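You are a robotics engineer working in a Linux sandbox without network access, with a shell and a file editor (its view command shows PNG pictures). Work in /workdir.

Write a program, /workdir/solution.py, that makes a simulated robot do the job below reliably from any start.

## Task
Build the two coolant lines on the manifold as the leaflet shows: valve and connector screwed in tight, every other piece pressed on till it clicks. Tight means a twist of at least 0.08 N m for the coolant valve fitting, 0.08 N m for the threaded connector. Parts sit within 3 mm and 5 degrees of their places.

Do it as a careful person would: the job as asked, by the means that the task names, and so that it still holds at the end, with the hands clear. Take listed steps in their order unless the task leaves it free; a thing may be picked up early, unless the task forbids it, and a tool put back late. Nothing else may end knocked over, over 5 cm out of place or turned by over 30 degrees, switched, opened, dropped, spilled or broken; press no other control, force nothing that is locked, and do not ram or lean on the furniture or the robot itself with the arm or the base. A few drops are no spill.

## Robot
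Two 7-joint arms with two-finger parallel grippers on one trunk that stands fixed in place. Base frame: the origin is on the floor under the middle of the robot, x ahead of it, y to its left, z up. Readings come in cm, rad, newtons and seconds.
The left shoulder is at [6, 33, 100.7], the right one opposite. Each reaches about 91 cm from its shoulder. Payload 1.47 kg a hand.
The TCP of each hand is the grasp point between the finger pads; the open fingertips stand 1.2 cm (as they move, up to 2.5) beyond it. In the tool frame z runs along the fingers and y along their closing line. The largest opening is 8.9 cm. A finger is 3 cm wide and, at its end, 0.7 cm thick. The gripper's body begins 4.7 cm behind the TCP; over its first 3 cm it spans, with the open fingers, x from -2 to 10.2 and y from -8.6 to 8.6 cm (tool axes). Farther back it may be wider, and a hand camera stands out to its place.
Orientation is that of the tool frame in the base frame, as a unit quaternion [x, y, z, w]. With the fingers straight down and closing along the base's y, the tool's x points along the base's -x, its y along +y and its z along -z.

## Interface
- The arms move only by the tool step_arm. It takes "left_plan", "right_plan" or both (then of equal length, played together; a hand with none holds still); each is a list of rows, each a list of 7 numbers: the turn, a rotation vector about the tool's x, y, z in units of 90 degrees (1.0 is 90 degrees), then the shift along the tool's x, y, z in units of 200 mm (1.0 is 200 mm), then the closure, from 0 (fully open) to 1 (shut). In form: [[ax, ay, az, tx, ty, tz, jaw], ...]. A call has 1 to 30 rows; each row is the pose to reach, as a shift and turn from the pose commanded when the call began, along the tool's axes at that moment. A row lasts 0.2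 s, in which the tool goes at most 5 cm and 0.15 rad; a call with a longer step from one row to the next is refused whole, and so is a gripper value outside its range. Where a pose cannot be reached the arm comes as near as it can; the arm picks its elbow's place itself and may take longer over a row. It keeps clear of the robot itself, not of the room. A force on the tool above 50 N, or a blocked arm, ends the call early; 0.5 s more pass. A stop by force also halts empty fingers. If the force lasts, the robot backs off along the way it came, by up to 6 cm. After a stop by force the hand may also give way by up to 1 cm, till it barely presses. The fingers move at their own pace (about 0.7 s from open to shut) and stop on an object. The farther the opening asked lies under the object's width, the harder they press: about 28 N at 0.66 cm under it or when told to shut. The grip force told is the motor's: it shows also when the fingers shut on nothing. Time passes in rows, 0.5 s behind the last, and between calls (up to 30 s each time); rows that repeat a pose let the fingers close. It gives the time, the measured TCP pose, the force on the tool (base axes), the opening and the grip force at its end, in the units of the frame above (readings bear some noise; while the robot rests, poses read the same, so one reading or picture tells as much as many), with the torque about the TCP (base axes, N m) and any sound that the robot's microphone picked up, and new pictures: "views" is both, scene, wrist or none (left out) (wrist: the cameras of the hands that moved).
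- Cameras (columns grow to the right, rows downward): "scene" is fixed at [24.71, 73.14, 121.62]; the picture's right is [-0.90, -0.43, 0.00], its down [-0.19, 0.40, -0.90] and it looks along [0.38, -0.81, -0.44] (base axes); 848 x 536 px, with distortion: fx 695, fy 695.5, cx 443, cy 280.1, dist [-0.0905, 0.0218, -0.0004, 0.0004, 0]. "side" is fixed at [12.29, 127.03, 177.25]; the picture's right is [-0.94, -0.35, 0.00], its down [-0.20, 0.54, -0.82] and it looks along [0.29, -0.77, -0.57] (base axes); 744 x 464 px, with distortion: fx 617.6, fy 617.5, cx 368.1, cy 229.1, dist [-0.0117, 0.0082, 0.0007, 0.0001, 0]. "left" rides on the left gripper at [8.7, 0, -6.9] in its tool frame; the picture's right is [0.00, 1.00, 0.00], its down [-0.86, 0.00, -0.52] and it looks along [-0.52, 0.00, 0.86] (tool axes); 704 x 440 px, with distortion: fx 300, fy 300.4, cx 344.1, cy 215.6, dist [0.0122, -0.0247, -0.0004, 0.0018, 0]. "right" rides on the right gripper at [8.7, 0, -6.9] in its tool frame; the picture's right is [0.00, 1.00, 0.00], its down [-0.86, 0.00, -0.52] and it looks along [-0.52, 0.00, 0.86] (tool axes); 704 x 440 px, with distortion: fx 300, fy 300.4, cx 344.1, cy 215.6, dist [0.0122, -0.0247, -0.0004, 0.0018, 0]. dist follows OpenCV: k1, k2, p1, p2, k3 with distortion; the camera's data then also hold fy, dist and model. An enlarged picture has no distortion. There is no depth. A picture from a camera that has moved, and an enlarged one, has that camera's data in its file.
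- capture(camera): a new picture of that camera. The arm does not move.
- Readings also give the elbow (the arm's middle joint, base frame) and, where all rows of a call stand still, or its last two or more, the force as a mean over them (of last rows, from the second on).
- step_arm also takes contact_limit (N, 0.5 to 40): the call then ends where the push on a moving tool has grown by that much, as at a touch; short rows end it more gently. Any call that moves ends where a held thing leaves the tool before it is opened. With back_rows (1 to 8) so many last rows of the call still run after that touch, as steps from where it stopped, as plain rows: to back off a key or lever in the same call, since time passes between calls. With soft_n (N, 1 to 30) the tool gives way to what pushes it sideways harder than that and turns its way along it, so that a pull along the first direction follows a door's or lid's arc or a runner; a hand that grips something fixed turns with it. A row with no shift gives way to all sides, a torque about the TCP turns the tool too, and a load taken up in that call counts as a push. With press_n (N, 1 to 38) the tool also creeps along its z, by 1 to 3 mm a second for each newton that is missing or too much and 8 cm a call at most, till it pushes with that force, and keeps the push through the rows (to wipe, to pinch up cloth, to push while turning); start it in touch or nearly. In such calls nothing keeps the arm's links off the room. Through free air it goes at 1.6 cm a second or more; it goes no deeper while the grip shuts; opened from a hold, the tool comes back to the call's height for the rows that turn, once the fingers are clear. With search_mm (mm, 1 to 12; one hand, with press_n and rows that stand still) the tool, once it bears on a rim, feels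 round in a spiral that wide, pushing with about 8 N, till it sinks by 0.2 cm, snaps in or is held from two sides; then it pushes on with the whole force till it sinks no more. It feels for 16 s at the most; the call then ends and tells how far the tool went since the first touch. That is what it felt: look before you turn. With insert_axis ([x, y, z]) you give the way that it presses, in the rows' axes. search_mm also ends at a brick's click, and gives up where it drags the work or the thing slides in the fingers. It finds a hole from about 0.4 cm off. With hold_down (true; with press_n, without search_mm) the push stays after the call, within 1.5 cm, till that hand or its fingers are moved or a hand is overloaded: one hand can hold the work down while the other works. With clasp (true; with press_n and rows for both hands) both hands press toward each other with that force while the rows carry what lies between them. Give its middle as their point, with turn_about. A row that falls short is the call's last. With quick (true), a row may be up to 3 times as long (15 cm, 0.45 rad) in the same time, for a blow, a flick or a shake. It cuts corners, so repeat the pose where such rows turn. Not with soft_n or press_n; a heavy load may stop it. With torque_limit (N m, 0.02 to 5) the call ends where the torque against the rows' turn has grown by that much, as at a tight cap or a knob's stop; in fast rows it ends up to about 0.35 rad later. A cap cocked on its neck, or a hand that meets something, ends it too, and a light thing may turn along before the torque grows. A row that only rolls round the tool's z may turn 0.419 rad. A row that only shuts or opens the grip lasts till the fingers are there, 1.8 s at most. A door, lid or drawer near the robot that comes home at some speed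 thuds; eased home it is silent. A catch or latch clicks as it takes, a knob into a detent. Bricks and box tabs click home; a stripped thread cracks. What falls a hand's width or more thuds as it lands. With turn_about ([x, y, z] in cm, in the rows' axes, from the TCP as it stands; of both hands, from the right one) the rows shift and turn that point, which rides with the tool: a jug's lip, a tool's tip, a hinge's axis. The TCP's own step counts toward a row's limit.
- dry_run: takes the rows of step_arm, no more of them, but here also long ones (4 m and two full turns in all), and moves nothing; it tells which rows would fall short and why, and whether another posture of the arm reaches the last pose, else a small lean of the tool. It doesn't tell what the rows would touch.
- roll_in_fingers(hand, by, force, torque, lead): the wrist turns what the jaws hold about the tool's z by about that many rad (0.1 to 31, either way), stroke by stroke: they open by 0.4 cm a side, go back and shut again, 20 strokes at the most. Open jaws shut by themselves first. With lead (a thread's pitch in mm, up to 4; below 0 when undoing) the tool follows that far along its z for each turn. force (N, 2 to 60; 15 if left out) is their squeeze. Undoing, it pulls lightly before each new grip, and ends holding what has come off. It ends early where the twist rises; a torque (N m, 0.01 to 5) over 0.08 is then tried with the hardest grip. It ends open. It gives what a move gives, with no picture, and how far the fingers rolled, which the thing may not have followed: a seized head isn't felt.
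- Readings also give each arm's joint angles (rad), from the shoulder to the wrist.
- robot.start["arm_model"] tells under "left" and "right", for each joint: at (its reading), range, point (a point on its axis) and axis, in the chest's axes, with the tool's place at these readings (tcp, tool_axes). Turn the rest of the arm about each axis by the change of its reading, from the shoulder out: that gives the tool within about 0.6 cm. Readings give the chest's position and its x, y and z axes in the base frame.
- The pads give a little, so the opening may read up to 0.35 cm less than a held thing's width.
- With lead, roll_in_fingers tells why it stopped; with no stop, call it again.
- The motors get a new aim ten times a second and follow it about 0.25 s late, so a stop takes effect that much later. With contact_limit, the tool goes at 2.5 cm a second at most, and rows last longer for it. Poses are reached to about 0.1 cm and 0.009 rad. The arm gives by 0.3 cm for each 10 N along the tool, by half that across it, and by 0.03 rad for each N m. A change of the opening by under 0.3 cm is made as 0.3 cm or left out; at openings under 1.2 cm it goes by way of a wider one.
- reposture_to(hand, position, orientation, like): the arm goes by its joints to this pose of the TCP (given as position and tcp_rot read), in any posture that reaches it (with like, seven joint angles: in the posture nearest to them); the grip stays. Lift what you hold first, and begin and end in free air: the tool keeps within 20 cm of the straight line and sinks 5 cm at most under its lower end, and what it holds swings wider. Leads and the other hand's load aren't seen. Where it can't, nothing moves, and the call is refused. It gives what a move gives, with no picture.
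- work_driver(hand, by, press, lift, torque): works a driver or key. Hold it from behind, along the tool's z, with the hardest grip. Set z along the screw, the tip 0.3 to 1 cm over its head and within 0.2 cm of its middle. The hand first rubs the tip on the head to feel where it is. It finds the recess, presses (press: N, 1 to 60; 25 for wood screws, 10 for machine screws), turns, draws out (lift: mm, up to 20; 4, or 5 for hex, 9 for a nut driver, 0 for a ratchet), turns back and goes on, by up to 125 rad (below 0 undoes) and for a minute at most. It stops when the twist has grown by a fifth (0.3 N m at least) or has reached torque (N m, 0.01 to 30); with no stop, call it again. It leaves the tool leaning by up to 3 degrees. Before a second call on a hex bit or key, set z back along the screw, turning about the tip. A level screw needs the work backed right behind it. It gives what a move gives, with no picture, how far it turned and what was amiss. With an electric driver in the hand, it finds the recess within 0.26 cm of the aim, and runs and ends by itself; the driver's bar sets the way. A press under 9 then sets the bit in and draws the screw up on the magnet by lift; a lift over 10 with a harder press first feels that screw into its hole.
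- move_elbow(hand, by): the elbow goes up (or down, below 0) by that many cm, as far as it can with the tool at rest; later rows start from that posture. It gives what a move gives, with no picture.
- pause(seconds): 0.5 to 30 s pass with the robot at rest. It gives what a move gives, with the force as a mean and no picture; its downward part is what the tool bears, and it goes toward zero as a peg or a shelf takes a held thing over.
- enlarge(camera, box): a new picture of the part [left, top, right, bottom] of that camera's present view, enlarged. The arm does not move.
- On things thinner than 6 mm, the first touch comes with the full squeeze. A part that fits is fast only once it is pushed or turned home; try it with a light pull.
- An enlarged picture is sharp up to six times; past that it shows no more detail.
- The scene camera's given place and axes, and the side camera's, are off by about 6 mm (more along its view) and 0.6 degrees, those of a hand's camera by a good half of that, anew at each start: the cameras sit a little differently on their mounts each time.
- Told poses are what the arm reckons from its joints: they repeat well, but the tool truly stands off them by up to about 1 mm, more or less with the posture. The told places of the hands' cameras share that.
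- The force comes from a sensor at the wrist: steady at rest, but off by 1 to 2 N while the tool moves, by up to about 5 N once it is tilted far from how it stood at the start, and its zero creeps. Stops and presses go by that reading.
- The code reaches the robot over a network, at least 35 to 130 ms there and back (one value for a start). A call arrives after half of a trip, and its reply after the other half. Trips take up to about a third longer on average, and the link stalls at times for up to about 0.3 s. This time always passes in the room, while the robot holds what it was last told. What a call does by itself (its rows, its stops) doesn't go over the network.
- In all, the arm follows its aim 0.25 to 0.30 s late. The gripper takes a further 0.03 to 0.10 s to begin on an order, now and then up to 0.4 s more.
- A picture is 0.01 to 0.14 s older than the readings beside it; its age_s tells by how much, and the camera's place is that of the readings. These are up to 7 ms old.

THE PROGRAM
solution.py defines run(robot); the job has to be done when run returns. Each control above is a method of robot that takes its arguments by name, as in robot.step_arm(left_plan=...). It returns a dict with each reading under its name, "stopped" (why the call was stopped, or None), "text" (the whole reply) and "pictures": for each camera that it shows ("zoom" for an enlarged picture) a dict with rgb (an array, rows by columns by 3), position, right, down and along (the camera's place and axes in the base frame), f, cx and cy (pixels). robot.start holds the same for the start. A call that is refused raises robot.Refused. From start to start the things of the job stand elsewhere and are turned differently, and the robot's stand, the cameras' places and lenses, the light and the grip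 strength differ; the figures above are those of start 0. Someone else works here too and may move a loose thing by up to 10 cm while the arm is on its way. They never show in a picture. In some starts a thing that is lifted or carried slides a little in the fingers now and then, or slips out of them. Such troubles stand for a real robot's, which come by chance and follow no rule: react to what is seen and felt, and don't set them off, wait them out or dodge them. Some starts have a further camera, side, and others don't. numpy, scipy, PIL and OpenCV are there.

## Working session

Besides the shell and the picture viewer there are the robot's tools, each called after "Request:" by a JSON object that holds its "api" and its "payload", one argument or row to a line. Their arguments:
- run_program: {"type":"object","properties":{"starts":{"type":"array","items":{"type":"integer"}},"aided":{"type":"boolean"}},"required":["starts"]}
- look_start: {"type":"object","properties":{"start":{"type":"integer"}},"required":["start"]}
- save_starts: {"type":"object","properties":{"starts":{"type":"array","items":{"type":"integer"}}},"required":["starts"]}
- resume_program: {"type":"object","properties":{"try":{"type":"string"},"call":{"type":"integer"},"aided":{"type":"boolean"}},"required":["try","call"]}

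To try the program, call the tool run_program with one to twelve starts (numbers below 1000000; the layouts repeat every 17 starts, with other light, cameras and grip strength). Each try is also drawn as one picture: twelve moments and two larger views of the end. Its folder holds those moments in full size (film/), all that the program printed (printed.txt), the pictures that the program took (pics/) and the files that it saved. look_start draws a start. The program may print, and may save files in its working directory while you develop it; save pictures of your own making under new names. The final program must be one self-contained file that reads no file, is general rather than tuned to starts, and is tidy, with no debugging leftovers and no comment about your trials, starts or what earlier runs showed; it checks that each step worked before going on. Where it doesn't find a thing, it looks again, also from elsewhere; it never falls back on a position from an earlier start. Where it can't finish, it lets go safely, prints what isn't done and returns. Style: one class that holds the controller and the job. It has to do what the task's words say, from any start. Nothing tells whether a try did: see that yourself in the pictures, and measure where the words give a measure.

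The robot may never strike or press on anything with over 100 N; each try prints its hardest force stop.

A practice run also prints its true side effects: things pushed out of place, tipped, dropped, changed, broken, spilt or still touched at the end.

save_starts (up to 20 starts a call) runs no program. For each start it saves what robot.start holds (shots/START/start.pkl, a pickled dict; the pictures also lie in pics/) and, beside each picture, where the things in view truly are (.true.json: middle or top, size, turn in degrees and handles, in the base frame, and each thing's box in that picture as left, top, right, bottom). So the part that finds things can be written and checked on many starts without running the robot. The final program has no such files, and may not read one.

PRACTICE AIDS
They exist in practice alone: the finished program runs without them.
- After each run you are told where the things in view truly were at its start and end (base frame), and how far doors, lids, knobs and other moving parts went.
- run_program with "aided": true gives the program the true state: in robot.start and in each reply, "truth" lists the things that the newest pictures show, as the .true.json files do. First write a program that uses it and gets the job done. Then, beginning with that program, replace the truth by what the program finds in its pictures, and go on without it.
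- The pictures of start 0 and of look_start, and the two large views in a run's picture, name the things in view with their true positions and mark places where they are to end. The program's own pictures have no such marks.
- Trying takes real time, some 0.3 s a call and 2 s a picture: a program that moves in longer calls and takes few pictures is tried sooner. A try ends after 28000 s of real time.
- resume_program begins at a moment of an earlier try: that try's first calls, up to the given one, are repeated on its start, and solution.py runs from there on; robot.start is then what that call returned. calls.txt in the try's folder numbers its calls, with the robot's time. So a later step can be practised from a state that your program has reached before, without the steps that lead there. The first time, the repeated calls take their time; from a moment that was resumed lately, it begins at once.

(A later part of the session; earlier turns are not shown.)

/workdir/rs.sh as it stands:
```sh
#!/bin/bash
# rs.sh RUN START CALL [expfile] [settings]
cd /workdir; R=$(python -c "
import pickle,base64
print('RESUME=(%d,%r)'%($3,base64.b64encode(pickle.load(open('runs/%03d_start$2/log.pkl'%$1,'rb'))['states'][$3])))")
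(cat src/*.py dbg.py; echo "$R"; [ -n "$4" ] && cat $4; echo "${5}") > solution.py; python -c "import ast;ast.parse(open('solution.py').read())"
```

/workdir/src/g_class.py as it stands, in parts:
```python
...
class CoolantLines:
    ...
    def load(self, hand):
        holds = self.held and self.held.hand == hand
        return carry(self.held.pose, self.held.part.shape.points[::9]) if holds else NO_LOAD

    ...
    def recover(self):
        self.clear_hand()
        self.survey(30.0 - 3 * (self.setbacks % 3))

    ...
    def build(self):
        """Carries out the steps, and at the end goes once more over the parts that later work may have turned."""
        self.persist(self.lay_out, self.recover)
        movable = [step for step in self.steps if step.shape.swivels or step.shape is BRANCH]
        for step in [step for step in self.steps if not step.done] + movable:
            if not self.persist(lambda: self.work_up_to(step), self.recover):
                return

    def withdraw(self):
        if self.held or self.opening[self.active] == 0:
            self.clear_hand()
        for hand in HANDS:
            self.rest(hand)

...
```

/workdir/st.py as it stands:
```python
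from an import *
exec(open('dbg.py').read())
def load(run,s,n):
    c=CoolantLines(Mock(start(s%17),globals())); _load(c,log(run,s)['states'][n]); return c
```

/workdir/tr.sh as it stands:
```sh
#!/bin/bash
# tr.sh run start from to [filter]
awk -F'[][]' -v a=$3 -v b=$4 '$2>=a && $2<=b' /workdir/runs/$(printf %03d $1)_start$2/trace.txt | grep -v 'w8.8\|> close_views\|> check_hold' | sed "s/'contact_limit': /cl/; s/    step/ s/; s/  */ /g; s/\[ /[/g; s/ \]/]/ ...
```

```bash
cd /workdir && cat dbg.py; cat ov.sh sh.sh; sleep 240; cat v/simA.txt v/simB.txt | cut -c1-200
```

```text
# ---- development harness
import pickle,time,traceback
STOP=None; TRIES=6; RESUME=None; EXP=None
import io,zlib
_SH={x.name:x for x in(VALVE,CONNECTOR,SHORT_HOSE,LONG_HOSE,BRANCH,ROUND_NOZZLE,FLAT_NOZZLE)}
_KEYS=('step','white','mount','bench','opening','aim','hands','active','ends','lane','resting','steps','loose','held','ground','clicks','state','idle')
class _P(pickle.Pickler):
    def persistent_id(s,o):
        if o is Record: return 'Record'
        return o.name if isinstance(o,Record) and hasattr(o,'skin') else None
class _U(pickle.Unpickler):
    def persistent_load(s,n): return Record if n=='Record' else _SH[n]
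def _save(s):
    d={k:getattr(s,k) for k in _KEYS}; d['state']={k:v for k,v in d['state'].items() if k not in('pictures','text')}
    b=io.BytesIO(); _P(b).dump(d); return zlib.compress(b.getvalue(),1)
def _load(s,b):
    for k,v in _U(io.BytesIO(zlib.decompress(b))).load().items(): setattr(s,k,v)
    s.remap()
    for st in s.steps:
        if not hasattr(st,'fast'): st.fast=st.done

def tell(s,tag,name):
    import builtins
    h=s.active; s.N[0]+=1; T=s.robot.capture(camera=h)['truth']
    m=f"{tag} {[(t['name'][:5],*t['centre'],t['yaw'],t['tilt']) for t in T if any(n in t['name'] for n in name.split()) and t['centre'][2]>75.5]} w{s.width(h)} F{s.borne(h)}"
    builtins.print(m); s.LOG('TRUTH '+m)
def _wrap(s,name,show=None):
    f=getattr(s,name)
    def g(*a,**k):
        t=time.process_time(); d=' '.join(x.shape.name if hasattr(x,'shape') and hasattr(x.shape,'name') else x for x in a if isinstance(x,str) or isinstance(x,Record))
        name=='lies_ready' or s.LOG(f"> {name} {d}"); s.tag.append(name)
        if name not in('close_views','lies_ready'): s.STATES[s.N[0]]=_save(s)
        try: r=f(*a,**k)
        finally: s.tag.pop()
        if show: s.LOG(f"< {name} {d} {show(r)} cpu{time.process_time()-t:.1f}")
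        return r
    setattr(s,name,g)
def run(robot):
    np.set_printoptions(precision=2,suppress=True,linewidth=200)
    if RESUME: robot.start['pictures']={h:robot.capture(camera=h)['pictures'][h] for h in HANDS}
    s=CoolantLines(robot); pics=[]; lines=[]; s.tag=['top']; N=[0]; snaps=[]
    s.STATES={}; s.N=N
    s.LOG=lambda m: lines.append(f"[{N[0]}] {m}")
    raw=s.call
    def call(c,**k):
        N[0]+=1
        try: r=raw(c,**k)
        except Setback:
            s.LOG(f"refused {c} {k} from {s.joints(k.get('hand','left'))}"); raise
        h=k.get('hand') or k.get('camera') or ('left' if 'left_plan' in k else 'right')
        if c=='enlarge':
            p=dict(r['pictures']['zoom']); p['rgb']=cv2.imencode('.jpg',p['rgb'][:,:,::-1],[1,97,cv2.IMWRITE_JPEG_SAMPLING_FACTOR,0x111111])[1]
            p.update(hand=h,tag='/'.join(s.tag[1:]),w=s.width(h),bench=s.bench[h],mount=s.mount[h],white=s.white[h],n=N[0],tool=s.tool(h),truth=r.get('truth'),
                     parts=[(q.shape.name,q.frame.copy()) for q in s.loose+s.built()],held=s.held and (s.held.part.shape.name,s.held.pose.copy())); pics.append(p)
        elif c!='reposture_to' or r['stopped']:
            ex=[l for l in r['text'].splitlines() if not l.startswith(('left','right','clock','chest'))]
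            s.LOG(f"   {c[:4]} {h[0]} { {a:b for a,b in k.items() if a in('contact_limit','press_n','search_mm','torque_limit')} or ''} p{s.tool(h)[:3,3]} F{np.array(r[h+'_ft_force'])@s.bench[h][:3,:3]} Tz{r[h+'_ft_torque'][2]} w{s.width(h)} g{r[h+'_gripper_force']} {' '.join(ex).replace('the force on the tool changed by as much as was asked','TOUCH').split('; the commanded pose')[0][:230]} {' '.join(l for l in ex if 'heard' in l)}")
        return r
    s.call=call
    rr=s.rows
    def rows(h,steps,**o):
        r=rr(h,steps,**o); e=inverse(s.bench[h])@s.aim[h]; lines[-1]+=f" aim-p{(e-s.tool(h))[:3,3]} n{len(steps)} q{s.joints(h)}"; return r
    s.rows=rows
    ga=s.go_along
    def go_along(h,way):
        k=len(lines); ok=ga(h,way); lines[k:]=[f"[{N[0]}]    go {h[0]} n{len(way)} {'' if ok else 'STRAYED'} p{s.tool(h)[:3,3]} q{s.joints(h)} dq{abs(s.joints(h)-way[-1]).max():.2f}"]; return ok
    s.go_along=go_along
    be=s.bring_elbow
    def bring_elbow(h,J):
        k=len(lines); z=s.state[h+'_elbow'][2]; p=s.tool(h); be(h,J)
        if len(lines)>k: lines[k:]=[f"[{N[0]}]    elbow {s.state[h+'_elbow'][2]-z:.1f} moved{length((p-s.tool(h))[:3,3]):.2f} q{s.joints(h)} dq{abs(s.joints(h)-J).max():.2f}"]
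    s.bring_elbow=bring_elbow
    P=lambda p: p and f"{p.hand} merit{p.merit:.2f} val{p.value:.2f} w{p.width:.2f} d{p.depth:.2f} z{p.tool[:3,2]} axis{p.held[:3,2]} foot{p.held[:3,3]}"
    for n in('gather','aim_branch','nudge','move_aside','uncover','turn_valve_on','take','lay_down','set_on','screw_in','tighten','turn_in_port','press_on','recover','close_views','carry_out'): _wrap(s,n)
    _wrap(s,'calibrate_hand',lambda r:[(h,s.bench[h][:3,3]) for h in s.hands])
    def sv(r): snaps.append((s.ground,[(q.shape.name,q.frame.copy()) for q in s.loose],dict(s.bench),s.lane,list(s.hands))); return [(q.shape.name[:3],round(q.score,2)) for q in s.loose]
    _wrap(s,'survey',sv); _wrap(s,'lies_ready')
    _wrap(s,'check_hold',lambda r:f"axis{s.held.pose[:3,2]} x{s.held.pose[:3,0]} foot{s.held.pose[:3,3]}")
    _wrap(s,'examine',lambda r:{k:round(float(v),3) for k,v in vars(r).items()})
    for n in('fitting_pinch','moving_pinch'):
        def mk(f,n=n):
            def g(*a):
                r=f(*a)
                if s.tag[-1]!='lies_ready': s.LOG(f"  {n} {P(r)}")
                return r
            return g
        setattr(s,n,mk(getattr(s,n)))
    import builtins
    globals()['print']=lambda *a:(s.LOG('!! '+' '.join(map(str,a))),builtins.print(f'[{N[0]}]',*a))
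    globals()['ATTEMPTS']=TRIES
    if STOP is not None:
        class Halt(BaseException): pass
        f=s.carry_out
        def co(step):
            if s.steps.index(step)>=STOP: raise Halt()
            f(step)
        s.carry_out=co
    try:
        if RESUME:
            import base64
            _load(s,base64.b64decode(RESUME[1])); N[0]=(globals().get("AT") or RESUME[0])+2
            if EXP: EXP(s,robot)
            else: s.build(); s.withdraw()
        else: s.run()
    except BaseException as e:
        if type(e).__name__!='Halt': builtins.print(traceback.format_exc()[-900:])
    builtins.print('calls',N[0],'clock',round(s.state['clock']),'cpu',round(time.process_time()))
    open('trace.txt','w').write('\n'.join(lines)); pickle.dump(dict(pics=pics,snaps=snaps,states=s.STATES),open('log.pkl','wb'))
#!/bin/bash
# overview: ov.sh RUN START FROM TO
/workdir/sh.sh $1 $2 $3 $4 '> (take|lay_down|set_on|press_on|nudge|recover|move_aside|uncover|turn_|screw|tighten)|!!|< examine|heard|< survey|search_mm' 400 | sed "s/'//g; s/ aim-p.*//; s/heard: snap heard: snap/SNAP/; s/score: //; s/, askew.*//" | cut -c1-${5:-130}
#!/bin/bash
# sh.sh RUN START FROM TO regex width : compact trace
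/workdir/tr.sh $1 $2 $3 $4 "${5:-.}" 500 | sed 's/stopped in row [0-9]* ([a-z]* hand): //; s/np.float64//g; s/array//g; s/ cpu[0-9.]*//; s/ g2[78]\.[0-9]//; s/ g0\.[0-9]//; s/the force on the tool changed by as much as was asked/TOUCH/' | cut -c1-${6:-200}
 2 OK  rows3175 cpu66 y-40.1 carry n262 high95 front4 mv:bra mv:rou mv:con VAL CON SHO BRA ROU ROU LON FLA BRA ROU ROU FLA
 5 OK  rows3408 cpu113 y-40.6 carry n287 high94 front4 mv:bra mv:fla mv:val mv:lon mv:rou push:con[8. 0.] mv:con VAL CON SHO BRA ROU ROU LON FLA BRA ROU ROU FLA
```

```bash
cd /workdir && ps aux | grep sim.py | head; cat v/simB.txt; ./ov.sh 54 3 380 470; ./rs.sh 54 3 436 '' 'TRIES=4'; python - <<'E'
import pickle
for r,s in ((54,3),(54,1),(54,8),(54,13)):
    print(r,s,sorted(pickle.load(open(f'runs/{r:03d}_start{s}/log.pkl','rb'))['states']))
E
```

```text
agent    11653  0.0  0.0   4320  2632 ?        S    09:09   0:00 grep sim.py
[389] < examine valve {0.714, aside: 0.068, high: 0.135, tilt: 0.008, twist: 0.008
[389] > take connector
[407] > set_on connector
[416] s r {press_n: 8, search_mm: 4} p[-1.33 -3.6 5.98] F[-1.7 -0.6 8.8] Tz-0.06 w1.92 the right tool went since the first touch: 
[436] !! Setback: the connector does not stand in its place.
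[436] > recover 
54 3 [0, 32, 65, 110, 129, 175, 191, 192, 199, 218, 219, 225, 246, 247, 253, 272, 273, 276, 284, 293, 305, 312, 324, 332, 345, 364, 372, 382, 389, 406, 407, 411, 422, 436, 437, 479, 480, 523, 524, 570]
54 1 [0, 29, 65, 109, 127, 128, 134, 150, 151, 158, 177, 178, 185, 202, 203, 208, 228, 229, 234, 250, 251, 255, 262, 268, 281, 290, 303, 313, 326, 345, 351, 361, 370, 386, 387, 391, 401, 409, 421, 436, 445, 462, 463, 468, 480, 487, 510, 519, 535, 536, 539, 555, 561, 576, 583, 598, 599, 604, 629, 636, 654, 655, 659, 683, 690, 711, 721, 738, 739, 744, 760, 767, 783, 791, 813, 814, 816, 818, 883, 884, 929, 930, 970]
54 8 [0, 34, 67, 115, 136, 137, 143, 165, 166, 172, 192, 193, 199, 207, 208, 252, 269, 270, 275, 293, 294, 301, 320, 321, 325, 332, 340, 352, 359, 371, 378, 390, 410, 419, 429, 436, 456, 457, 460, 467, 479, 491, 507, 517, 533, 534, 539, 554, 562, 578, 587, 608, 609, 614, 627, 639, 655, 663, 684, 685, 690, 716, 729, 730, 775, 794, 844, 855, 856, 901, 902, 946, 964, 1029, 1051, 1052, 1063, 1081, 1082, 1088, 1111, 1119, 1140, 1141, 1145, 1156, 1164, 1179, 1187, 1204, 1205, 1209, 1239, 1245, 1252, 1258]
54 13 [0, 30, 62, 110, 126, 127, 132, 150, 151, 156, 173, 174, 179, 194, 195, 200, 220, 221, 227, 247, 248, 255, 273, 274, 278, 286, 292, 303, 310, 323, 348, 357, 367, 374, 393, 394, 400, 407, 414, 426, 444, 452, 467, 468, 472, 492, 499, 515, 524, 542, 543, 547, 559, 571, 587, 594, 616, 617, 622, 648, 661, 679, 680, 689, 711, 719, 735, 736, 741, 752, 760, 776, 785, 803, 804, 807, 837, 845, 856, 863, 869, 877]
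```

```bash
cd /workdir && cat > x1.py <<'E'
def EXP(s,robot):
    s.recover(); s.build(); s.withdraw()
E
./rs.sh 54 3 436 x1.py 'TRIES=4; STOP=3'
```

```text
(no output)
```

Request:
{"api": "resume_program", "payload": {
  "try": "054_start3",
  "call": 436,
  "aided": true
}}

```text
start 3: the program ran to its end; ended at 1374 s after 221 calls; force stops 0; side effects: none; picture: runs/055_start3/film.png
truly, at the start (base frame, cm): coolant valve fitting middle [73.9, 11.1, 72.9], turned -41.0 degrees; threaded connector middle [69.7, -14.0, 73.0], turned 147.0 degrees; short hose piece middle [53.5, 13.8, 73.0], turned 158.0 degrees; two-way branch middle [54.1, -20.4, 72.9], turned 113.0 degrees; round nozzle middle [74.5, -10.4, 72.8], turned -81.0 degrees; round nozzle middle [71.8, -22.2, 72.8], turned 173.0 degrees; long hose piece middle [63.1, -35.0, 74.0], turned 167.0 degrees; flat nozzle middle [68.7, -8.8, 72.8], turned 119.0 degrees; knurled chuck nut middle [58.2, 26.7, 74.3], turned -90.0 degrees; hose board middle [64.2, 12.3, 73.0], turned -100.0 degrees; depth stop middle [64.8, 26.7, 74.5], turned -90.0 degrees; chuck parts board middle [64.0, 26.7, 73.2], turned -90.0 degrees; long steel blank middle [70.6, 26.7, 77.2], turned -90.0 degrees; hose board middle [61.3, -33.7, 73.0], turned -102.0 degrees
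truly, at the end (base frame, cm): coolant valve fitting middle [61.5, -6.2, 77.4], turned -90.0 degrees; threaded connector middle [62.0, -13.4, 76.5], turned -165.0 degrees; short hose piece middle [62.0, -13.4, 79.6], turned 36.0 degrees; two-way branch middle [54.1, -20.4, 72.9], turned 113.0 degrees; round nozzle middle [65.4, -22.7, 72.8], turned 44.0 degrees; round nozzle middle [71.8, -22.2, 72.8], turned 173.0 degrees; long hose piece middle [63.1, -35.0, 74.0], turned 167.0 degrees; flat nozzle middle [73.8, -0.4, 72.8], turned -2.0 degrees; hose board middle [61.3, -33.7, 73.0], turned -102.0 degrees; hose board middle [64.1, 12.3, 73.0], turned -100.0 degrees; coolant line leaflet middle [87.4, -6.7, 86.7], turned -92.0 degrees; spares box middle [62.0, -47.8, 74.2], turned 4.0 degrees; knurled chuck nut middle [58.2, 26.7, 74.3], turned -90.0 degrees; depth stop middle [64.8, 26.7, 74.5], turned -90.0 degrees; chuck parts board middle [64.0, 26.7, 73.2], turned -90.0 degrees; spares box middle [75.0, -48.3, 74.2], turned -2.0 degrees
calls 657 clock 1374 cpu 51
```

```bash
cd /workdir && ./ov.sh 55 3 430 700; cat v/simA.txt v/simB.txt | cut -c1-200; ./ov.sh 54 1 780 890
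```

```text
[438] > recover 
[484] < survey [(bra, 0.92), (fla, 0.94), (rou, 0.94), (rou, 0.92), (lon, 0.88), (sho, 0.83), (con, 0.88)]
[484] > move_aside short hose
[484] > take short hose
[501] > lay_down 
[508] > take connector
[527] > set_on connector
[548] < examine connector {0.581, aside: 0.049, high: 0.347, tilt: 0.011, twist: 0.0
[548] > screw_in connector
[561] > tighten connector
[585] < examine connector {0.567, aside: 0.065, high: -0.018, tilt: 0.051, twist: -0.0
[585] > take short hose
[607] > set_on short hose
[632] < examine short hose {0.666, aside: 0.02, high: 0.127, tilt: 0.002, twist: -0.0
[632] > press_on short hose
[643] s r p[0.07 -3.51 10.81] F[-1.7 0.8 23.2] Tz-0.05 w1.48 SNAP
[657] < examine short hose {0.69, aside: 0.076, high: 0.048, tilt: 0.006, twist: 0.0
 2 OK  rows3175 cpu66 y-40.1 carry n262 high95 front4 mv:bra mv:rou mv:con VAL CON SHO BRA ROU ROU LON FLA BRA ROU ROU FLA
 5 OK  rows3408 cpu113 y-40.6 carry n287 high94 front4 mv:bra mv:fla mv:val mv:lon mv:rou push:con[8. 0.] mv:con VAL CON SHO BRA ROU ROU LON FLA BRA ROU ROU FLA
 6 OK  rows3303 cpu95 y-38.6 carry n316 high72 front7 push:bra[ 2. -2.] mv:bra mv:fla mv:rou mv:rou VAL CON SHO mv:bra BRA ROU ROU LON FLA BRA ROU ROU FLA
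11 OK  rows3612 cpu77 y-36.8 carry n336 high73 front7 mv:fla mv:val mv:rou mv:rou mv:con VAL CON SHO BRA ROU ROU LON FLA BRA ROU ROU FLA
12 OK  rows3258 cpu81 y-39.2 carry n344 high88 front25 mv:bra mv:val mv:rou mv:rou mv:con VAL CON SHO BRA ROU ROU LON FLA BRA ROU ROU FLA
13 BAD rows3460 cpu141 y-36.6 carry n160 high64 front2 mv:bra mv:rou mv:rou mv:val mv:con mv:val mv:val mv:val mv:val mv:val mv:val !the fingers cannot get at the valve. mv:val mv:val mv:val mv:val mv
14 OK  rows3473 cpu115 y-41.1 carry n365 high125 front21 mv:bra mv:fla mv:rou mv:rou mv:con VAL CON SHO BRA ROU ROU LON FLA BRA ROU ROU FLA
15 OK  rows3918 cpu142 y-41.6 carry n420 high112 front31 mv:bra mv:val mv:rou mv:rou mv:con mv:fla mv:lon VAL CON SHO BRA ROU mv:rou ROU LON FLA BRA ROU ROU FLA
16 OK  rows3279 cpu81 y-38.4 carry n325 high106 front11 mv:bra mv:fla mv:rou mv:con mv:rou mv:sho VAL CON SHO BRA ROU ROU LON FLA BRA ROU ROU FLA
[791] < examine long hose {0.786, aside: 0.071, high: 0.06, tilt: 0.003, twist: -0.0
[791] > take flat nozzle
[814] > set_on flat nozzle
[816] s r p[5.98 -6.67 21.53] F[-0.7 0.1 -0.4] Tz-0.06 w0.0 g22.6 heard: thud the held thing left the tool heard: thud
[816] !! Setback: the arm did not get through: the held thing left the tool; the commanded pose is now the measured one.
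[816] > recover 
[883] < survey [(fla, 0.83)]
[883] > take flat nozzle
[883] > move_aside flat nozzle
[883] > uncover flat nozzle
[883] > nudge flat nozzle
[883] !! Setback: the fingers cannot get at the flat nozzle.
[883] > recover 
```

```bash
cd /workdir && cat sim.py; cat v/simB.txt | head -1 | cut -c1-900; cat src/f_grasp.py
```

```text
"""offline whole-job simulation: planning and routing only"""
import an
from st import *
import traceback
RUNS={**{s:43 for s in(0,1,3,5,6,7,9)},**{s:44 for s in(8,10,11,12,13,14,15,16)},2:39,4:37}
def survey_views(s):
    P=log(RUNS[s],s)['pics']; i=[p['tag'] for p in P].index('survey'); out=[]
    while i<len(P) and P[i]['tag']=='survey': out.append(V(P[i])); i+=1
    return out
def resurvey(s):
    views=survey_views(s); front,back=free_depth(views)
    loose=find_parts(views,(BACK>front-2)&(BACK<back+1)&(BESIDE<48),ALLS,[])
    pickle.dump((map_ground(views,front,back,loose),[(p.shape.name,p.frame) for p in loose],bench_ends(views,pose())),open(f'/tmp/sv{s}.pkl','wb'))
    return s,len(loose),bench_ends(views,pose()),round(front,1)
def surveyed(s):
    L=log(RUNS[s],s); tr=open(f'runs/{RUNS[s]:03d}_start{s}/trace.txt').read().splitlines()
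    n=[int(l[1:l.index(']')]) for l in tr if '> survey' in l][0]
    c=CoolantLines(Mock(start(s),globals()))
    for k,v in _U(io.BytesIO(zlib.decompress(L['states'][n]))).load().items(): setattr(c,k,v)
    g,loose,bench,lane,hands=L['snaps'][0]
    g,loose,ends=pickle.load(open(f'/tmp/sv{s}.pkl','rb')); c.ends=np.sort([*c.ends,*ends])[[0,-1]]
    c.ground,c.loose,c.bench,c.hands=g,parts_of(loose),bench,hands
    c.steps=leaflet_steps()
    if not hasattr(c,'resting') or c.resting is None: c.resting=dict.fromkeys(HANDS)
    c.remap(); c.set_lane(1.0)
    return c
from st import _U
def simulate(s,verbose=False,mod=None,c=None):
    c=c or surveyed(s); c.robot=M=Mock2(start(s),globals()); M.bind(c); out=[]; ymin=[0.0]; worst=[9.0]
    if mod: mod(c)
    step_arm=M.step_arm
    def sa(**k):
        r=step_arm(**k); h='left' if 'left_plan' in k else 'right'
        ymin[0]=min(ymin[0],c.arm_places(h,r[h+'_joint angles'])[1][:,1].min()); return r
    M.step_arm=sa; car=[]
    ga=c.go_along
    def go_along(h,way):
        if c.held: car.extend(carry(c.arm_places(h,way)[0]@c.held.pose,c.held.part.shape.middle))
        return ga(h,way)
    c.go_along=go_along
    M.roll_in_fingers=lambda **k:{'stopped':None,'text':''}
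    c.look_at=lambda *a:None; c.inspect=lambda *a:None; c.check_hold=lambda:None; an.coverage=lambda *a:1.0
    want=[2.0]
    def grip(h,o):
        c.opening[h]=o; c.state[h+'_gripper_width']=o if o>0 else want[0]
    c.grip=grip
    bp=c.best_pinch
    def best_pinch(*a):
        p=bp(*a)
        if p: want[0]=p.width
        return p
    c.best_pinch=best_pinch
    pt=c.pinch_top
    def pinch_top(step,turn,headings=None,crown=None):
        want[0]=(crown or step.shape.crown)[1]; return pt(step,turn,headings,crown)
    c.pinch_top=pinch_top
    c.push=lambda h,f:True
    c.relax=lambda h:None
    c.settle=lambda *a:None
    c.wiggle=lambda h:None
    gl=c.glide
    def glide(h,goal,stride=1.5,swing=0.12,**o):
        if o.get('contact_limit')==3 and not c.held and c.opening[h]>0:
            low=headroom(c.ground,carry(goal,hand_points(round(c.opening[h],1))[0]))
            if low<0: gl(h,shifted(goal,-low*Z),stride,swing); return 'touch'
        return gl(h,goal,stride,swing,**o)
    c.glide=glide
    def tighten(step):
        h=c.pinch_top(step,-1.9*Z)[0]; c.twist(h,-1.7); c.let_go_of_top(h)
        step.part.frame=step.frame@pose(rot_z(0.1)); return True
    c.tighten=tighten
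    def examine(step):
        middle, facing = carry(step.frame, step.shape.middle), step.part.frame[:3, 1] if step.shape is VALVE else None
        c.close_views(c.nearest_hand(middle), middle, step.shape.radius + 2.5, 0.55, facing)
        tw=yaw_of(step.frame[:3,:3].T@step.part.frame[:3,:3]); hi=0.0 if step.fast else 0.4
        if step.shape is not VALVE: tw=step.shape.wide*((tw+np.pi/2)%np.pi-np.pi/2)
        step.part.frame=step.frame@pose(rot_z(tw),hi*Z); c.remap()
        return Record(twist=tw,high=hi,askew=0.0)
    c.examine=examine
    pushed=[None]; bpu=c.best_push
    def best_push(part,hands):
        p=bpu(part,hands); pushed[0]=p and (part,p); return p
    c.best_push=best_push
    def survey(*a):
        if pushed[0]:
            part,p=pushed[0]; pushed[0]=None; f=shifted(part.frame,p.shift); H=with_parts(c.ground,c.others(part))
            part.frame=shifted(f,-max(0,headroom(H,carry(f,part.shape.skin)))*Z); c.remap(); out.append(f'push:{part.shape.name[:3]}{p.shift[:2].round()}')
    c.survey=survey
    def note(name,fmt):
        f=getattr(c,name)
        def g(*a):
            t=time.process_time(); r=f(*a); m=fmt(a,r)
            if m: out.append(m); verbose and print(m,f'{time.process_time()-t:.0f}s',flush=True)
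            return r
        setattr(c,name,g)
    note('lay_down',lambda a,r:'mv:'+c.loose[-1].shape.name[:3]+(str(middle_of(c.loose[-1]).round()) if verbose else ''))
    if verbose:
        for nm in('move_aside','uncover','nudge'): note(nm,lambda a,r,nm=nm:f'  {nm} {a[0].shape.name} {middle_of(a[0]).round()} {r}')
    note('carry_out',lambda a,r:a[0].shape.name[:3].upper())
    def pr(*a): out.append('!'+a[0].replace('Setback: ','')); verbose and print(*a,flush=True)
    an.print=pr; an.ATTEMPTS=3
    t=time.process_time()
    try: c.build(); ok=all(x.done for x in c.steps); c.persist(c.withdraw,c.clear_hand)
    except Exception: ok=False; out.append(traceback.format_exc()[-500:])
    return f"{s:2d} {'OK ' if ok else 'BAD'} rows{M.rows} cpu{time.process_time()-t:.0f} y{ymin[0]:.1f} carry n{len(car)} high{sum(p[2]>11 for p in car)} front{sum(p[0]<-3 for p in car)} "+' '.join(out),c
def one(s): return simulate(s)[0]
if __name__=='__main__':
    S=eval(sys.argv[1])
    if len(sys.argv)>2:
        from multiprocessing import Pool
        print(Pool(2).map(resurvey,S))
    elif isinstance(S,int): print(simulate(S,True)[0])
    else:
        from multiprocessing import Pool
        for r in Pool(2).imap(one,S): print(r,flush=True)
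13 BAD rows3460 cpu141 y-36.6 carry n160 high64 front2 mv:bra mv:rou mv:rou mv:val mv:con mv:val mv:val mv:val mv:val mv:val mv:val !the fingers cannot get at the valve. mv:val mv:val mv:val mv:val mv:val mv:val !the fingers cannot get at the valve. mv:val mv:val mv:val mv:val mv:val mv:val !the fingers cannot get at the valve.
# ---------------------------------------------------------------- ways to hold a part

PLAY, TIP_GAP = 0.35, 0.15
FITTING, MOVING, GATHERING = range(3)
TILTS = np.radians([0, 10, -10, 20, -20, 30, -30, 42, -42, 55, -55])


@lru_cache(maxsize=None)
def finger_sweep(width):
    """Points on the outside of the room that the fingers need to close on this width, in the tool frame."""
    inner, tip = width / 2, fingertip(width)
    outer = inner + PLAY + PAD_THICK
    pad = box_points((-PAD_HALF, inner, tip - PAD_LENGTH), (PAD_HALF, outer, tip), 0.55)
    pad = pad[(abs(pad[:, 0]) == PAD_HALF) | (pad[:, 2] == tip) | (pad[:, 1] == outer) & (pad[:, 2] > tip - 1.2)]
    backing = box_points((-0.9, outer + 0.55, tip - PAD_LENGTH), (0.9, outer + 0.55, tip - 0.9), 0.65)
    return np.vstack([pad, backing, pad * [1, -1, 1], backing * [1, -1, 1]])


def pad_depth(points, tip):
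    """How far points in the tool frame lie inside the edge of the pads."""
    return np.minimum(PAD_HALF - abs(points[..., 0]), PAD_LENGTH / 2 - abs(points[..., 2] - tip + PAD_LENGTH / 2))


def closing_lines(part, purpose):
    """Lines along which the fingers may close on a part, each with the width and where the two pads may touch.

    Fitting needs a hold by the waist; moving, any hold that leaves the part as it lies. For gathering, the fingers
    close across its middle in any direction, and it turns between them as it will.
    """
    shape, turn = part.shape, part.frame[:3, :3]
    level = np.arctan2(-turn[2, 0], turn[2, 1])
    around = [X] if shape.wide else rot_z(level + np.radians(np.arange(0, 180, 15))) @ X

    def across(line, spots, points):
        low, high = (points @ line).min(), (points @ line).max()
        spots = facing = spots + line * ((low + high) / 2 - spots.mean(0) @ line)
        if shape is VALVE and 2.45 < high - low < 4.5:
            facing = HANDLE[abs(HANDLE @ line) > abs(HANDLE @ line).max() - 0.02]
        return Record(line=line, width=high - low, spots=spots, facing=facing)

    if purpose == GATHERING:
        return [across(line @ turn, shape.skin.mean(0)[None], shape.skin) for line in rot_z(np.radians(np.arange(0, 180, 15))) @ X]
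    band = shape.skin[(shape.skin[:, 2] > shape.waist[0, 2] - 0.1) & (shape.skin[:, 2] < shape.waist[-1, 2] + 0.1)]
    lines = [across(line, shape.waist, band) for line in around]
    if purpose == MOVING:
        for line, (point, width) in product(around, shape.nips):
            spots = np.array([point], float)
            lines.append(Record(line=line, width=width, spots=spots, facing=spots))
        if shape is not BRANCH and abs(turn[2, 2]) < 0.35:
            lines.append(across(unit(turn[:, 2] * [1, 1, 0]) @ turn, np.zeros((1, 3)), shape.skin))
            lines[-1].facing = np.array([shape.height * Z + 0.28 * turn[2]])
    return [entry for entry in lines if abs(turn[2] @ entry.line) < 0.55]


def pinches_along(part, entry, terrain):
    """Tool poses that close along one line with the fingers as deep as the terrain lets them go, and their merit."""
    line, spots = part.frame[:3, :3] @ entry.line, carry(part.frame, entry.spots)
    down = unit(line * line[2] - Z)
    level = np.cross(line, down)
    width = round(entry.width, 1)
    tip, sweep = fingertip(width), finger_sweep(width)
    turns = np.concatenate([np.stack([level, line, down], -1) @ rot_y(TILTS) @ rot_z(flip) for flip in (0.0, np.pi)])
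    reach = np.ptp(spots @ level) / 2 + 1.3
    sideways = np.linspace(-reach, reach, 2 * int(reach / 0.3) + 1)[:, None, None] * level
    tools = pose(turns, spots.mean(0) + sideways - (tip - 1.3) * turns[:, :, 2]).reshape(-1, 4, 4)
    points = carry(tools, sweep)
    for _ in range(1 if abs(line[2]) < 0.02 else 3):
        rise = np.clip(TIP_GAP - headroom(terrain.fingers[1], points), 0, 3)[:, None] * down / down[2]
        tools, points = shifted(tools, rise), points + rise[:, None]
    depths, facing = (pad_depth(carry(inverse(tools) @ part.frame, touch), tip) for touch in (entry.spots, entry.facing))
    depths = np.minimum(depths, facing.max(1, keepdims=True))
    keep = (depths.max(1) > 0.28) & (headroom(terrain.fingers[1], points) > 0.1)
    tools, points, depths = tools[keep], points[keep], depths[keep]
    own = carry(inverse(tools) @ part.frame, part.shape.skin[::4])
    beside = abs(own[..., 1]) - entry.width / 2
    in_the_way = (abs(own[..., 0]) < PAD_HALF + 0.25) & (own[..., 2] < tip + 0.1) & (beside > 0.03) & (beside < 1.8)
    keep = (~in_the_way.any(1) & (own[..., 2].min(1) > -4)
            & (headroom(terrain.hand, carry(tools, hand_points(round(width + 1, 1))[1])) > 0.6))
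    tools, points, depths = tools[keep], points[keep], depths[keep]
    spare = sum(extra * (headroom(terrain.fingers[i], points) > 0.05) for i, extra in ((2, 0.2), (3, 0.3)))
    heights = np.where(depths > 0.12, entry.spots[:, 2], np.nan)
    span = np.nan_to_num(np.fmax.reduce(heights, 1) - np.fmin.reduce(heights, 1))
    merit = 2.5 * np.minimum(depths.max(1), 0.7) + 0.4 * np.minimum(span, 1.8) + 1.4 * spare - 1.2 * abs(line[2])
    return [Record(tool=tool, width=entry.width, opening=min(WIDEST, entry.width + 2 * PLAY + room), down=down,
                   depth=depth, merit=value + 0.4 * (tool[:3, 2] @ down - 1))
            for tool, room, depth, value in zip(tools, spare, depths.max(1), merit)]


def pinches(part, terrain, purpose):
    return [pinch for entry in closing_lines(part, purpose) for pinch in pinches_along(part, entry, terrain)]


def slides(part, heights):
    """Shifts by which a part can slide over a map, each with the part as it would then lie."""
    low, skin = -spread(-heights, 0.5), carry(part.frame, part.shape.skin[::3])
    least = min(0, headroom(low, skin)) - 0.25
    for heading, distance in product(np.radians(np.arange(0, 360, 22.5)), (2.5, 5.0, 8.0)):
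        shift = distance * rot_z(heading) @ X
        path = skin + np.linspace(0, 1, 14)[:, None, None] * shift
        if headroom(low, path).min() > least and low[cells_of(path[-1].mean(0) + 2.5 * unit(shift))] >= 0:
            yield shift, Record(shape=part.shape, frame=shifted(part.frame, shift - max(0, headroom(heights, path[-1])) * Z))


def room_around(part, heights):
    """How far, on the whole, a lying part is from steps in a map."""
    skin = carry(part.frame, part.shape.skin)
    level = abs(heights - heights[cells_of(skin.mean(0))]) < 0.3
    return np.minimum(cv2.distanceTransform(level.astype(np.uint8), cv2.DIST_L2, 5)[cells_of(skin)] * CELL, 3).mean()


def pushing_tools(part, shift, aside, terrain, with_part):
    """Tool poses from which the shut fingertips, this far aside of its middle, push a part along; with their merit."""
    fingers, body = hand_points(0.0)
    skin, path = carry(part.frame, part.shape.skin), np.linspace(0, 1, 10)[:, None, None, None] * (shift + 0.5 * unit(shift))
    tips = (skin.mean(0) * [1, 1, 0] + aside * np.cross(Z, unit(shift))
            - np.arange(0.5, part.shape.radius + 3, 0.25)[:, None] * unit(shift))
    found = []
    for spin, lean in product(np.radians([0, 90, 180, 270]), (0 * X, 0.4 * X, -0.4 * X, 0.4 * Y, -0.4 * Y, -0.7 * Y)):
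        turn = rot(lean) @ rot_z(np.arctan2(shift[1], shift[0]) + spin) @ TOOL_DOWN
        tools = pose(turn, tips - fingertip(0) * turn[:, 2])
        rise = TIP_GAP - headroom(terrain.fingers[1], carry(tools, fingers[::2]) + path).min(0)
        tools = shifted(tools, np.maximum(rise, TIP_GAP)[:, None] * Z)
        own = carry(inverse(tools), skin[::3] - 0.7 * unit(shift))
        bite = np.minimum(np.minimum(PAD_HALF - abs(own[..., 0]), PAD_THICK - abs(own[..., 1]) + 0.3), fingertip(0) - own[..., 2])
        clear = ((headroom(with_part.fingers[1], carry(tools, fingers)) > 0.1) & (bite.max(1) > 0.25)
                 & (headroom(terrain.hand, carry(tools, body) + path).min(0) > 0.5))
        found += [(tool, -0.5 * length(lean) - 0.5 * up) for tool, up in zip(tools[clear][:1], rise[clear])]
    return found


def upright_tools(step, held, width, terrain, in_advance=False):
    """Tool poses that put a held part (its pose in the tool frame) on its place, each with its room to spare.

    A plan made in advance needs wider margins, as the part never sits in the fingers quite as planned.
    """
    turns = np.radians([0, 180] if step.shape.wide else np.arange(0, 360, 15))
    foot = step.frame if step.below else shifted(step.frame, (THREAD_DEPTH - LEAD_IN) * Z)
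    tools = foot @ pose(rot_z(turns)) @ inverse(held)
    tools = tools[tools[:, 0, 2] > (-0.1 if in_advance else -0.3)]
    fingers, body = carry(tools, finger_sweep(round(width, 1))), carry(tools, hand_points(round(width + 1, 1))[1])
    finger_room, body_room = headroom(terrain.fingers[0], fingers), headroom(terrain.hand, body)
    least = np.minimum(finger_room, fingers[..., 2].min(1) - foot[2, 3] + 0.75)
    if step.shape is FLAT_NOZZLE:  # The pads slide past the bead below, which is no wider than the foot that they hold.
        least = finger_room = np.full(len(tools), 0.8)
    if in_advance:
        clear = (least > 0.35) & (body_room > 0.7)
    else:
        clear = (least > 0.1) & (headroom(terrain.fingers[3], body) > 0.2)
    spare = np.clip(body_room, -1, 2) / 4 + 0.5 * np.clip(finger_room, 0, 0.8)
    return list(zip(tools[clear], spare[clear]))


def free_spots(heights, shape):
    """Level places on the bench or a board with room all round for a part and the fingers, the roomiest first."""
    spots = []
    for level in (0.0, BOARD_TOP):
        room = cv2.distanceTransform((abs(heights - level) < 0.1).astype(np.uint8), cv2.DIST_L2, 5) * CELL
        merit = (np.minimum(room - shape.radius, 3) + 0.4 * np.minimum(length(FLOOR * [1, 0.8, 0]), 14)
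                 - 0.3 * np.maximum(0, abs(BACK - 2) - 6) - 0.2 * np.maximum(0, BESIDE - 20))
        merit[room < max(0.75 * shape.radius, 2.3)] = -np.inf
        for _ in range(6):
            cell = np.unravel_index(merit.argmax(), merit.shape)
            if np.isfinite(merit[cell]):
                spots.append((merit[cell], FLOOR[cell] + level * Z))
            merit[length(FLOOR - FLOOR[cell]) < 4] = -np.inf
    return [spot for _, spot in sorted(spots, key=lambda entry: -entry[0])]


def laid_down(shape, spot, heading, held):
    """The pose of a held part lying at a spot, rolled so that the tool points down as far as it can."""
    turns = lying(shape, heading) @ rot_z(np.radians([0, 180] if shape.wide else np.arange(0, 360, 5)))
    turn = turns[(turns @ held[:3, :3].T)[:, 2, 2].argmin()]
    middle = spot - ((shape.skin - shape.middle) @ turn[2]).min() * Z
    return pose(turn, middle - turn @ shape.middle)


def laying_tools(shape, places, held, width, terrain, highest):
    """Tool poses that leave a held part at most this high over one of these places, each with its merit."""
    tools = []
    for rank, (spot, heading) in enumerate(places):
        tool = laid_down(shape, spot, heading, held) @ inverse(held)
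        drop = max(0, TIP_GAP - headroom(terrain.fingers[2], carry(tool, finger_sweep(round(width, 1)))),
                   0.6 - headroom(terrain.hand, carry(tool, hand_points(round(width + 1, 1))[1])))
        if drop < highest:
            tools.append((shifted(tool, drop * Z), -0.1 * rank - 2 * drop))
    return tools
```

```bash
cd /workdir && ./rs.sh 54 1 883 x1.py 'TRIES=4'
```

```text
(no output)
```

Request:
{"api": "resume_program", "payload": {
  "try": "054_start1",
  "call": 883,
  "aided": true
}}

```text
start 1: the program ran to its end; ended at 2151 s after 257 calls; force stops 0; side effects: none; picture: runs/056_start1/film.png
truly, at the start (base frame, cm): coolant valve fitting middle [56.3, 18.9, 72.9], turned -36.0 degrees; threaded connector middle [57.2, -4.4, 73.0], turned 69.0 degrees; short hose piece middle [73.4, 11.2, 73.0], turned 24.0 degrees; two-way branch middle [80.6, 18.2, 72.9], turned 7.0 degrees; round nozzle middle [61.5, 3.9, 72.8], turned 82.0 degrees; round nozzle middle [57.5, -20.4, 72.8], turned 177.0 degrees; long hose piece middle [66.8, -5.8, 73.0], turned -60.0 degrees; flat nozzle middle [61.0, 10.2, 72.8], turned 169.0 degrees; hose board middle [68.5, -18.3, 73.0], turned -105.0 degrees; spares box middle [67.0, -32.8, 74.2], turned 4.0 degrees; knurled chuck nut middle [63.2, 41.7, 74.3], turned -90.0 degrees; hose board middle [66.6, 27.1, 73.0], turned -96.0 degrees; spares box middle [68.0, -41.8, 74.2], turned -3.0 degrees
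truly, at the end (base frame, cm): coolant valve fitting middle [66.5, 8.8, 77.4], turned -90.0 degrees; threaded connector middle [67.0, 1.6, 76.5], turned 73.0 degrees; short hose piece middle [67.0, 1.6, 79.6], turned -37.0 degrees; two-way branch middle [67.0, 1.6, 83.1], turned 90.0 degrees; round nozzle middle [67.0, -0.4, 86.0], turned 176.0 degrees; round nozzle middle [67.0, 3.6, 86.0], turned 55.0 degrees; long hose piece middle [67.0, 8.8, 83.1], turned -109.0 degrees; flat nozzle middle [67.0, 8.8, 87.8], turned 89.0 degrees; knurled chuck nut middle [63.2, 41.7, 74.3], turned -90.0 degrees; spares box middle [67.0, -32.8, 74.2], turned 4.0 degrees; depth stop middle [69.8, 41.7, 74.5], turned -90.0 degrees; chuck parts board middle [69.0, 41.7, 73.2], turned -90.0 degrees; spares box middle [68.0, -41.8, 74.2], turned -3.0 degrees; hose board middle [68.5, -18.3, 73.0], turned -105.0 degrees; hose board middle [66.6, 27.1, 73.0], turned -96.0 degrees; long steel blank middle [75.6, 41.7, 77.2], turned -90.0 degrees
[956] Setback: the arm did not get through: stopped in row 8 (left hand): the held thing left the tool; the commanded pose is now the measured one.
calls 1140 clock 2151 cpu 67
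```

```bash
cd /workdir && ./ov.sh 56 1 880 1200; export OMP_NUM_THREADS=1 OPENBLAS_NUM_THREADS=1; timeout 200 python sim.py 13 | head -30
```

```text
[885] > recover 
[928] < survey [(fla, 0.85)]
[928] > move_aside flat nozzle
[928] > uncover flat nozzle
[928] > nudge flat nozzle
[928] > move_aside flat nozzle
[928] > take flat nozzle
[928] > take flat nozzle
[952] > lay_down 
[956] !! Setback: the arm did not get through: the held thing left the tool; the commanded pose is now the measured one.
[956] > recover 
[1001] < survey [(fla, 0.89)]
[1001] > move_aside flat nozzle
[1001] > take flat nozzle
[1001] > take flat nozzle
[1025] > lay_down 
[1031] > take flat nozzle
[1049] > set_on flat nozzle
[1081] s l p[-1.12 3.7 12.7] F[1.7 -0.09 19.7] Tz-0.06 w2.01 SNAP
[1091] < examine flat nozzle {0.698, aside: 0.063, high: -0.06, tilt: 0.026, twist: -0.132
[1091] > press_on flat nozzle
[1110] < examine flat nozzle {0.639, aside: 0.075, high: 0.032, tilt: 0.029, twist: -0.014
[1118] < examine branch {0.382, aside: 0.042, high: 0.044, tilt: 0.007, twist: -0.008
[1125] < examine round nozzle {0.77, aside: 0.07, high: 0.008, tilt: 0.024, twist: -0.0
[1131] < examine round nozzle {0.763, aside: 0.052, high: 0.015, tilt: 0.029, twist: -0.0
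[1138] < examine flat nozzle {0.638, aside: 0.084, high: 0.041, tilt: 0.029, twist: -0.014
mv:bra[  1. -24.   2.] 0s
  move_aside branch [  1. -24.   2.] True 4s
mv:rou[ 9. 12.  1.] 0s
  move_aside round nozzle [ 9. 12.  1.] True 3s
mv:rou[ 3. 23.  2.] 0s
  move_aside round nozzle [ 3. 23.  2.] True 4s
mv:val[13. -7.  1.] 0s
  move_aside valve [13. -7.  1.] True 3s
mv:con[-4. 12.  1.] 0s
  move_aside connector [-4. 12.  1.] True 3s
mv:val[13. -7.  1.] 0s
  move_aside valve [13. -7.  1.] True 3s
mv:val[13. -7.  1.] 0s
  move_aside valve [13. -7.  1.] True 3s
mv:val[13. -7.  1.] 0s
  move_aside valve [13. -7.  1.] True 3s
mv:val[13. -7.  1.] 0s
  move_aside valve [13. -7.  1.] True 3s
mv:val[13. -7.  1.] 0s
  move_aside valve [13. -7.  1.] True 3s
mv:val[13. -7.  1.] 0s
  move_aside valve [13. -7.  1.] True 3s
Setback: the fingers cannot get at the valve.
mv:val[13. -7.  1.] 0s
  move_aside valve [13. -7.  1.] True 3s
mv:val[13. -7.  1.] 0s
  move_aside valve [13. -7.  1.] True 3s
mv:val[13. -7.  1.] 0s
  move_aside valve [13. -7.  1.] True 2s
mv:val[13. -7.  1.] 0sException ignored on flushing sys.stdout:
BrokenPipeError: [Errno 32] Broken pipe
```

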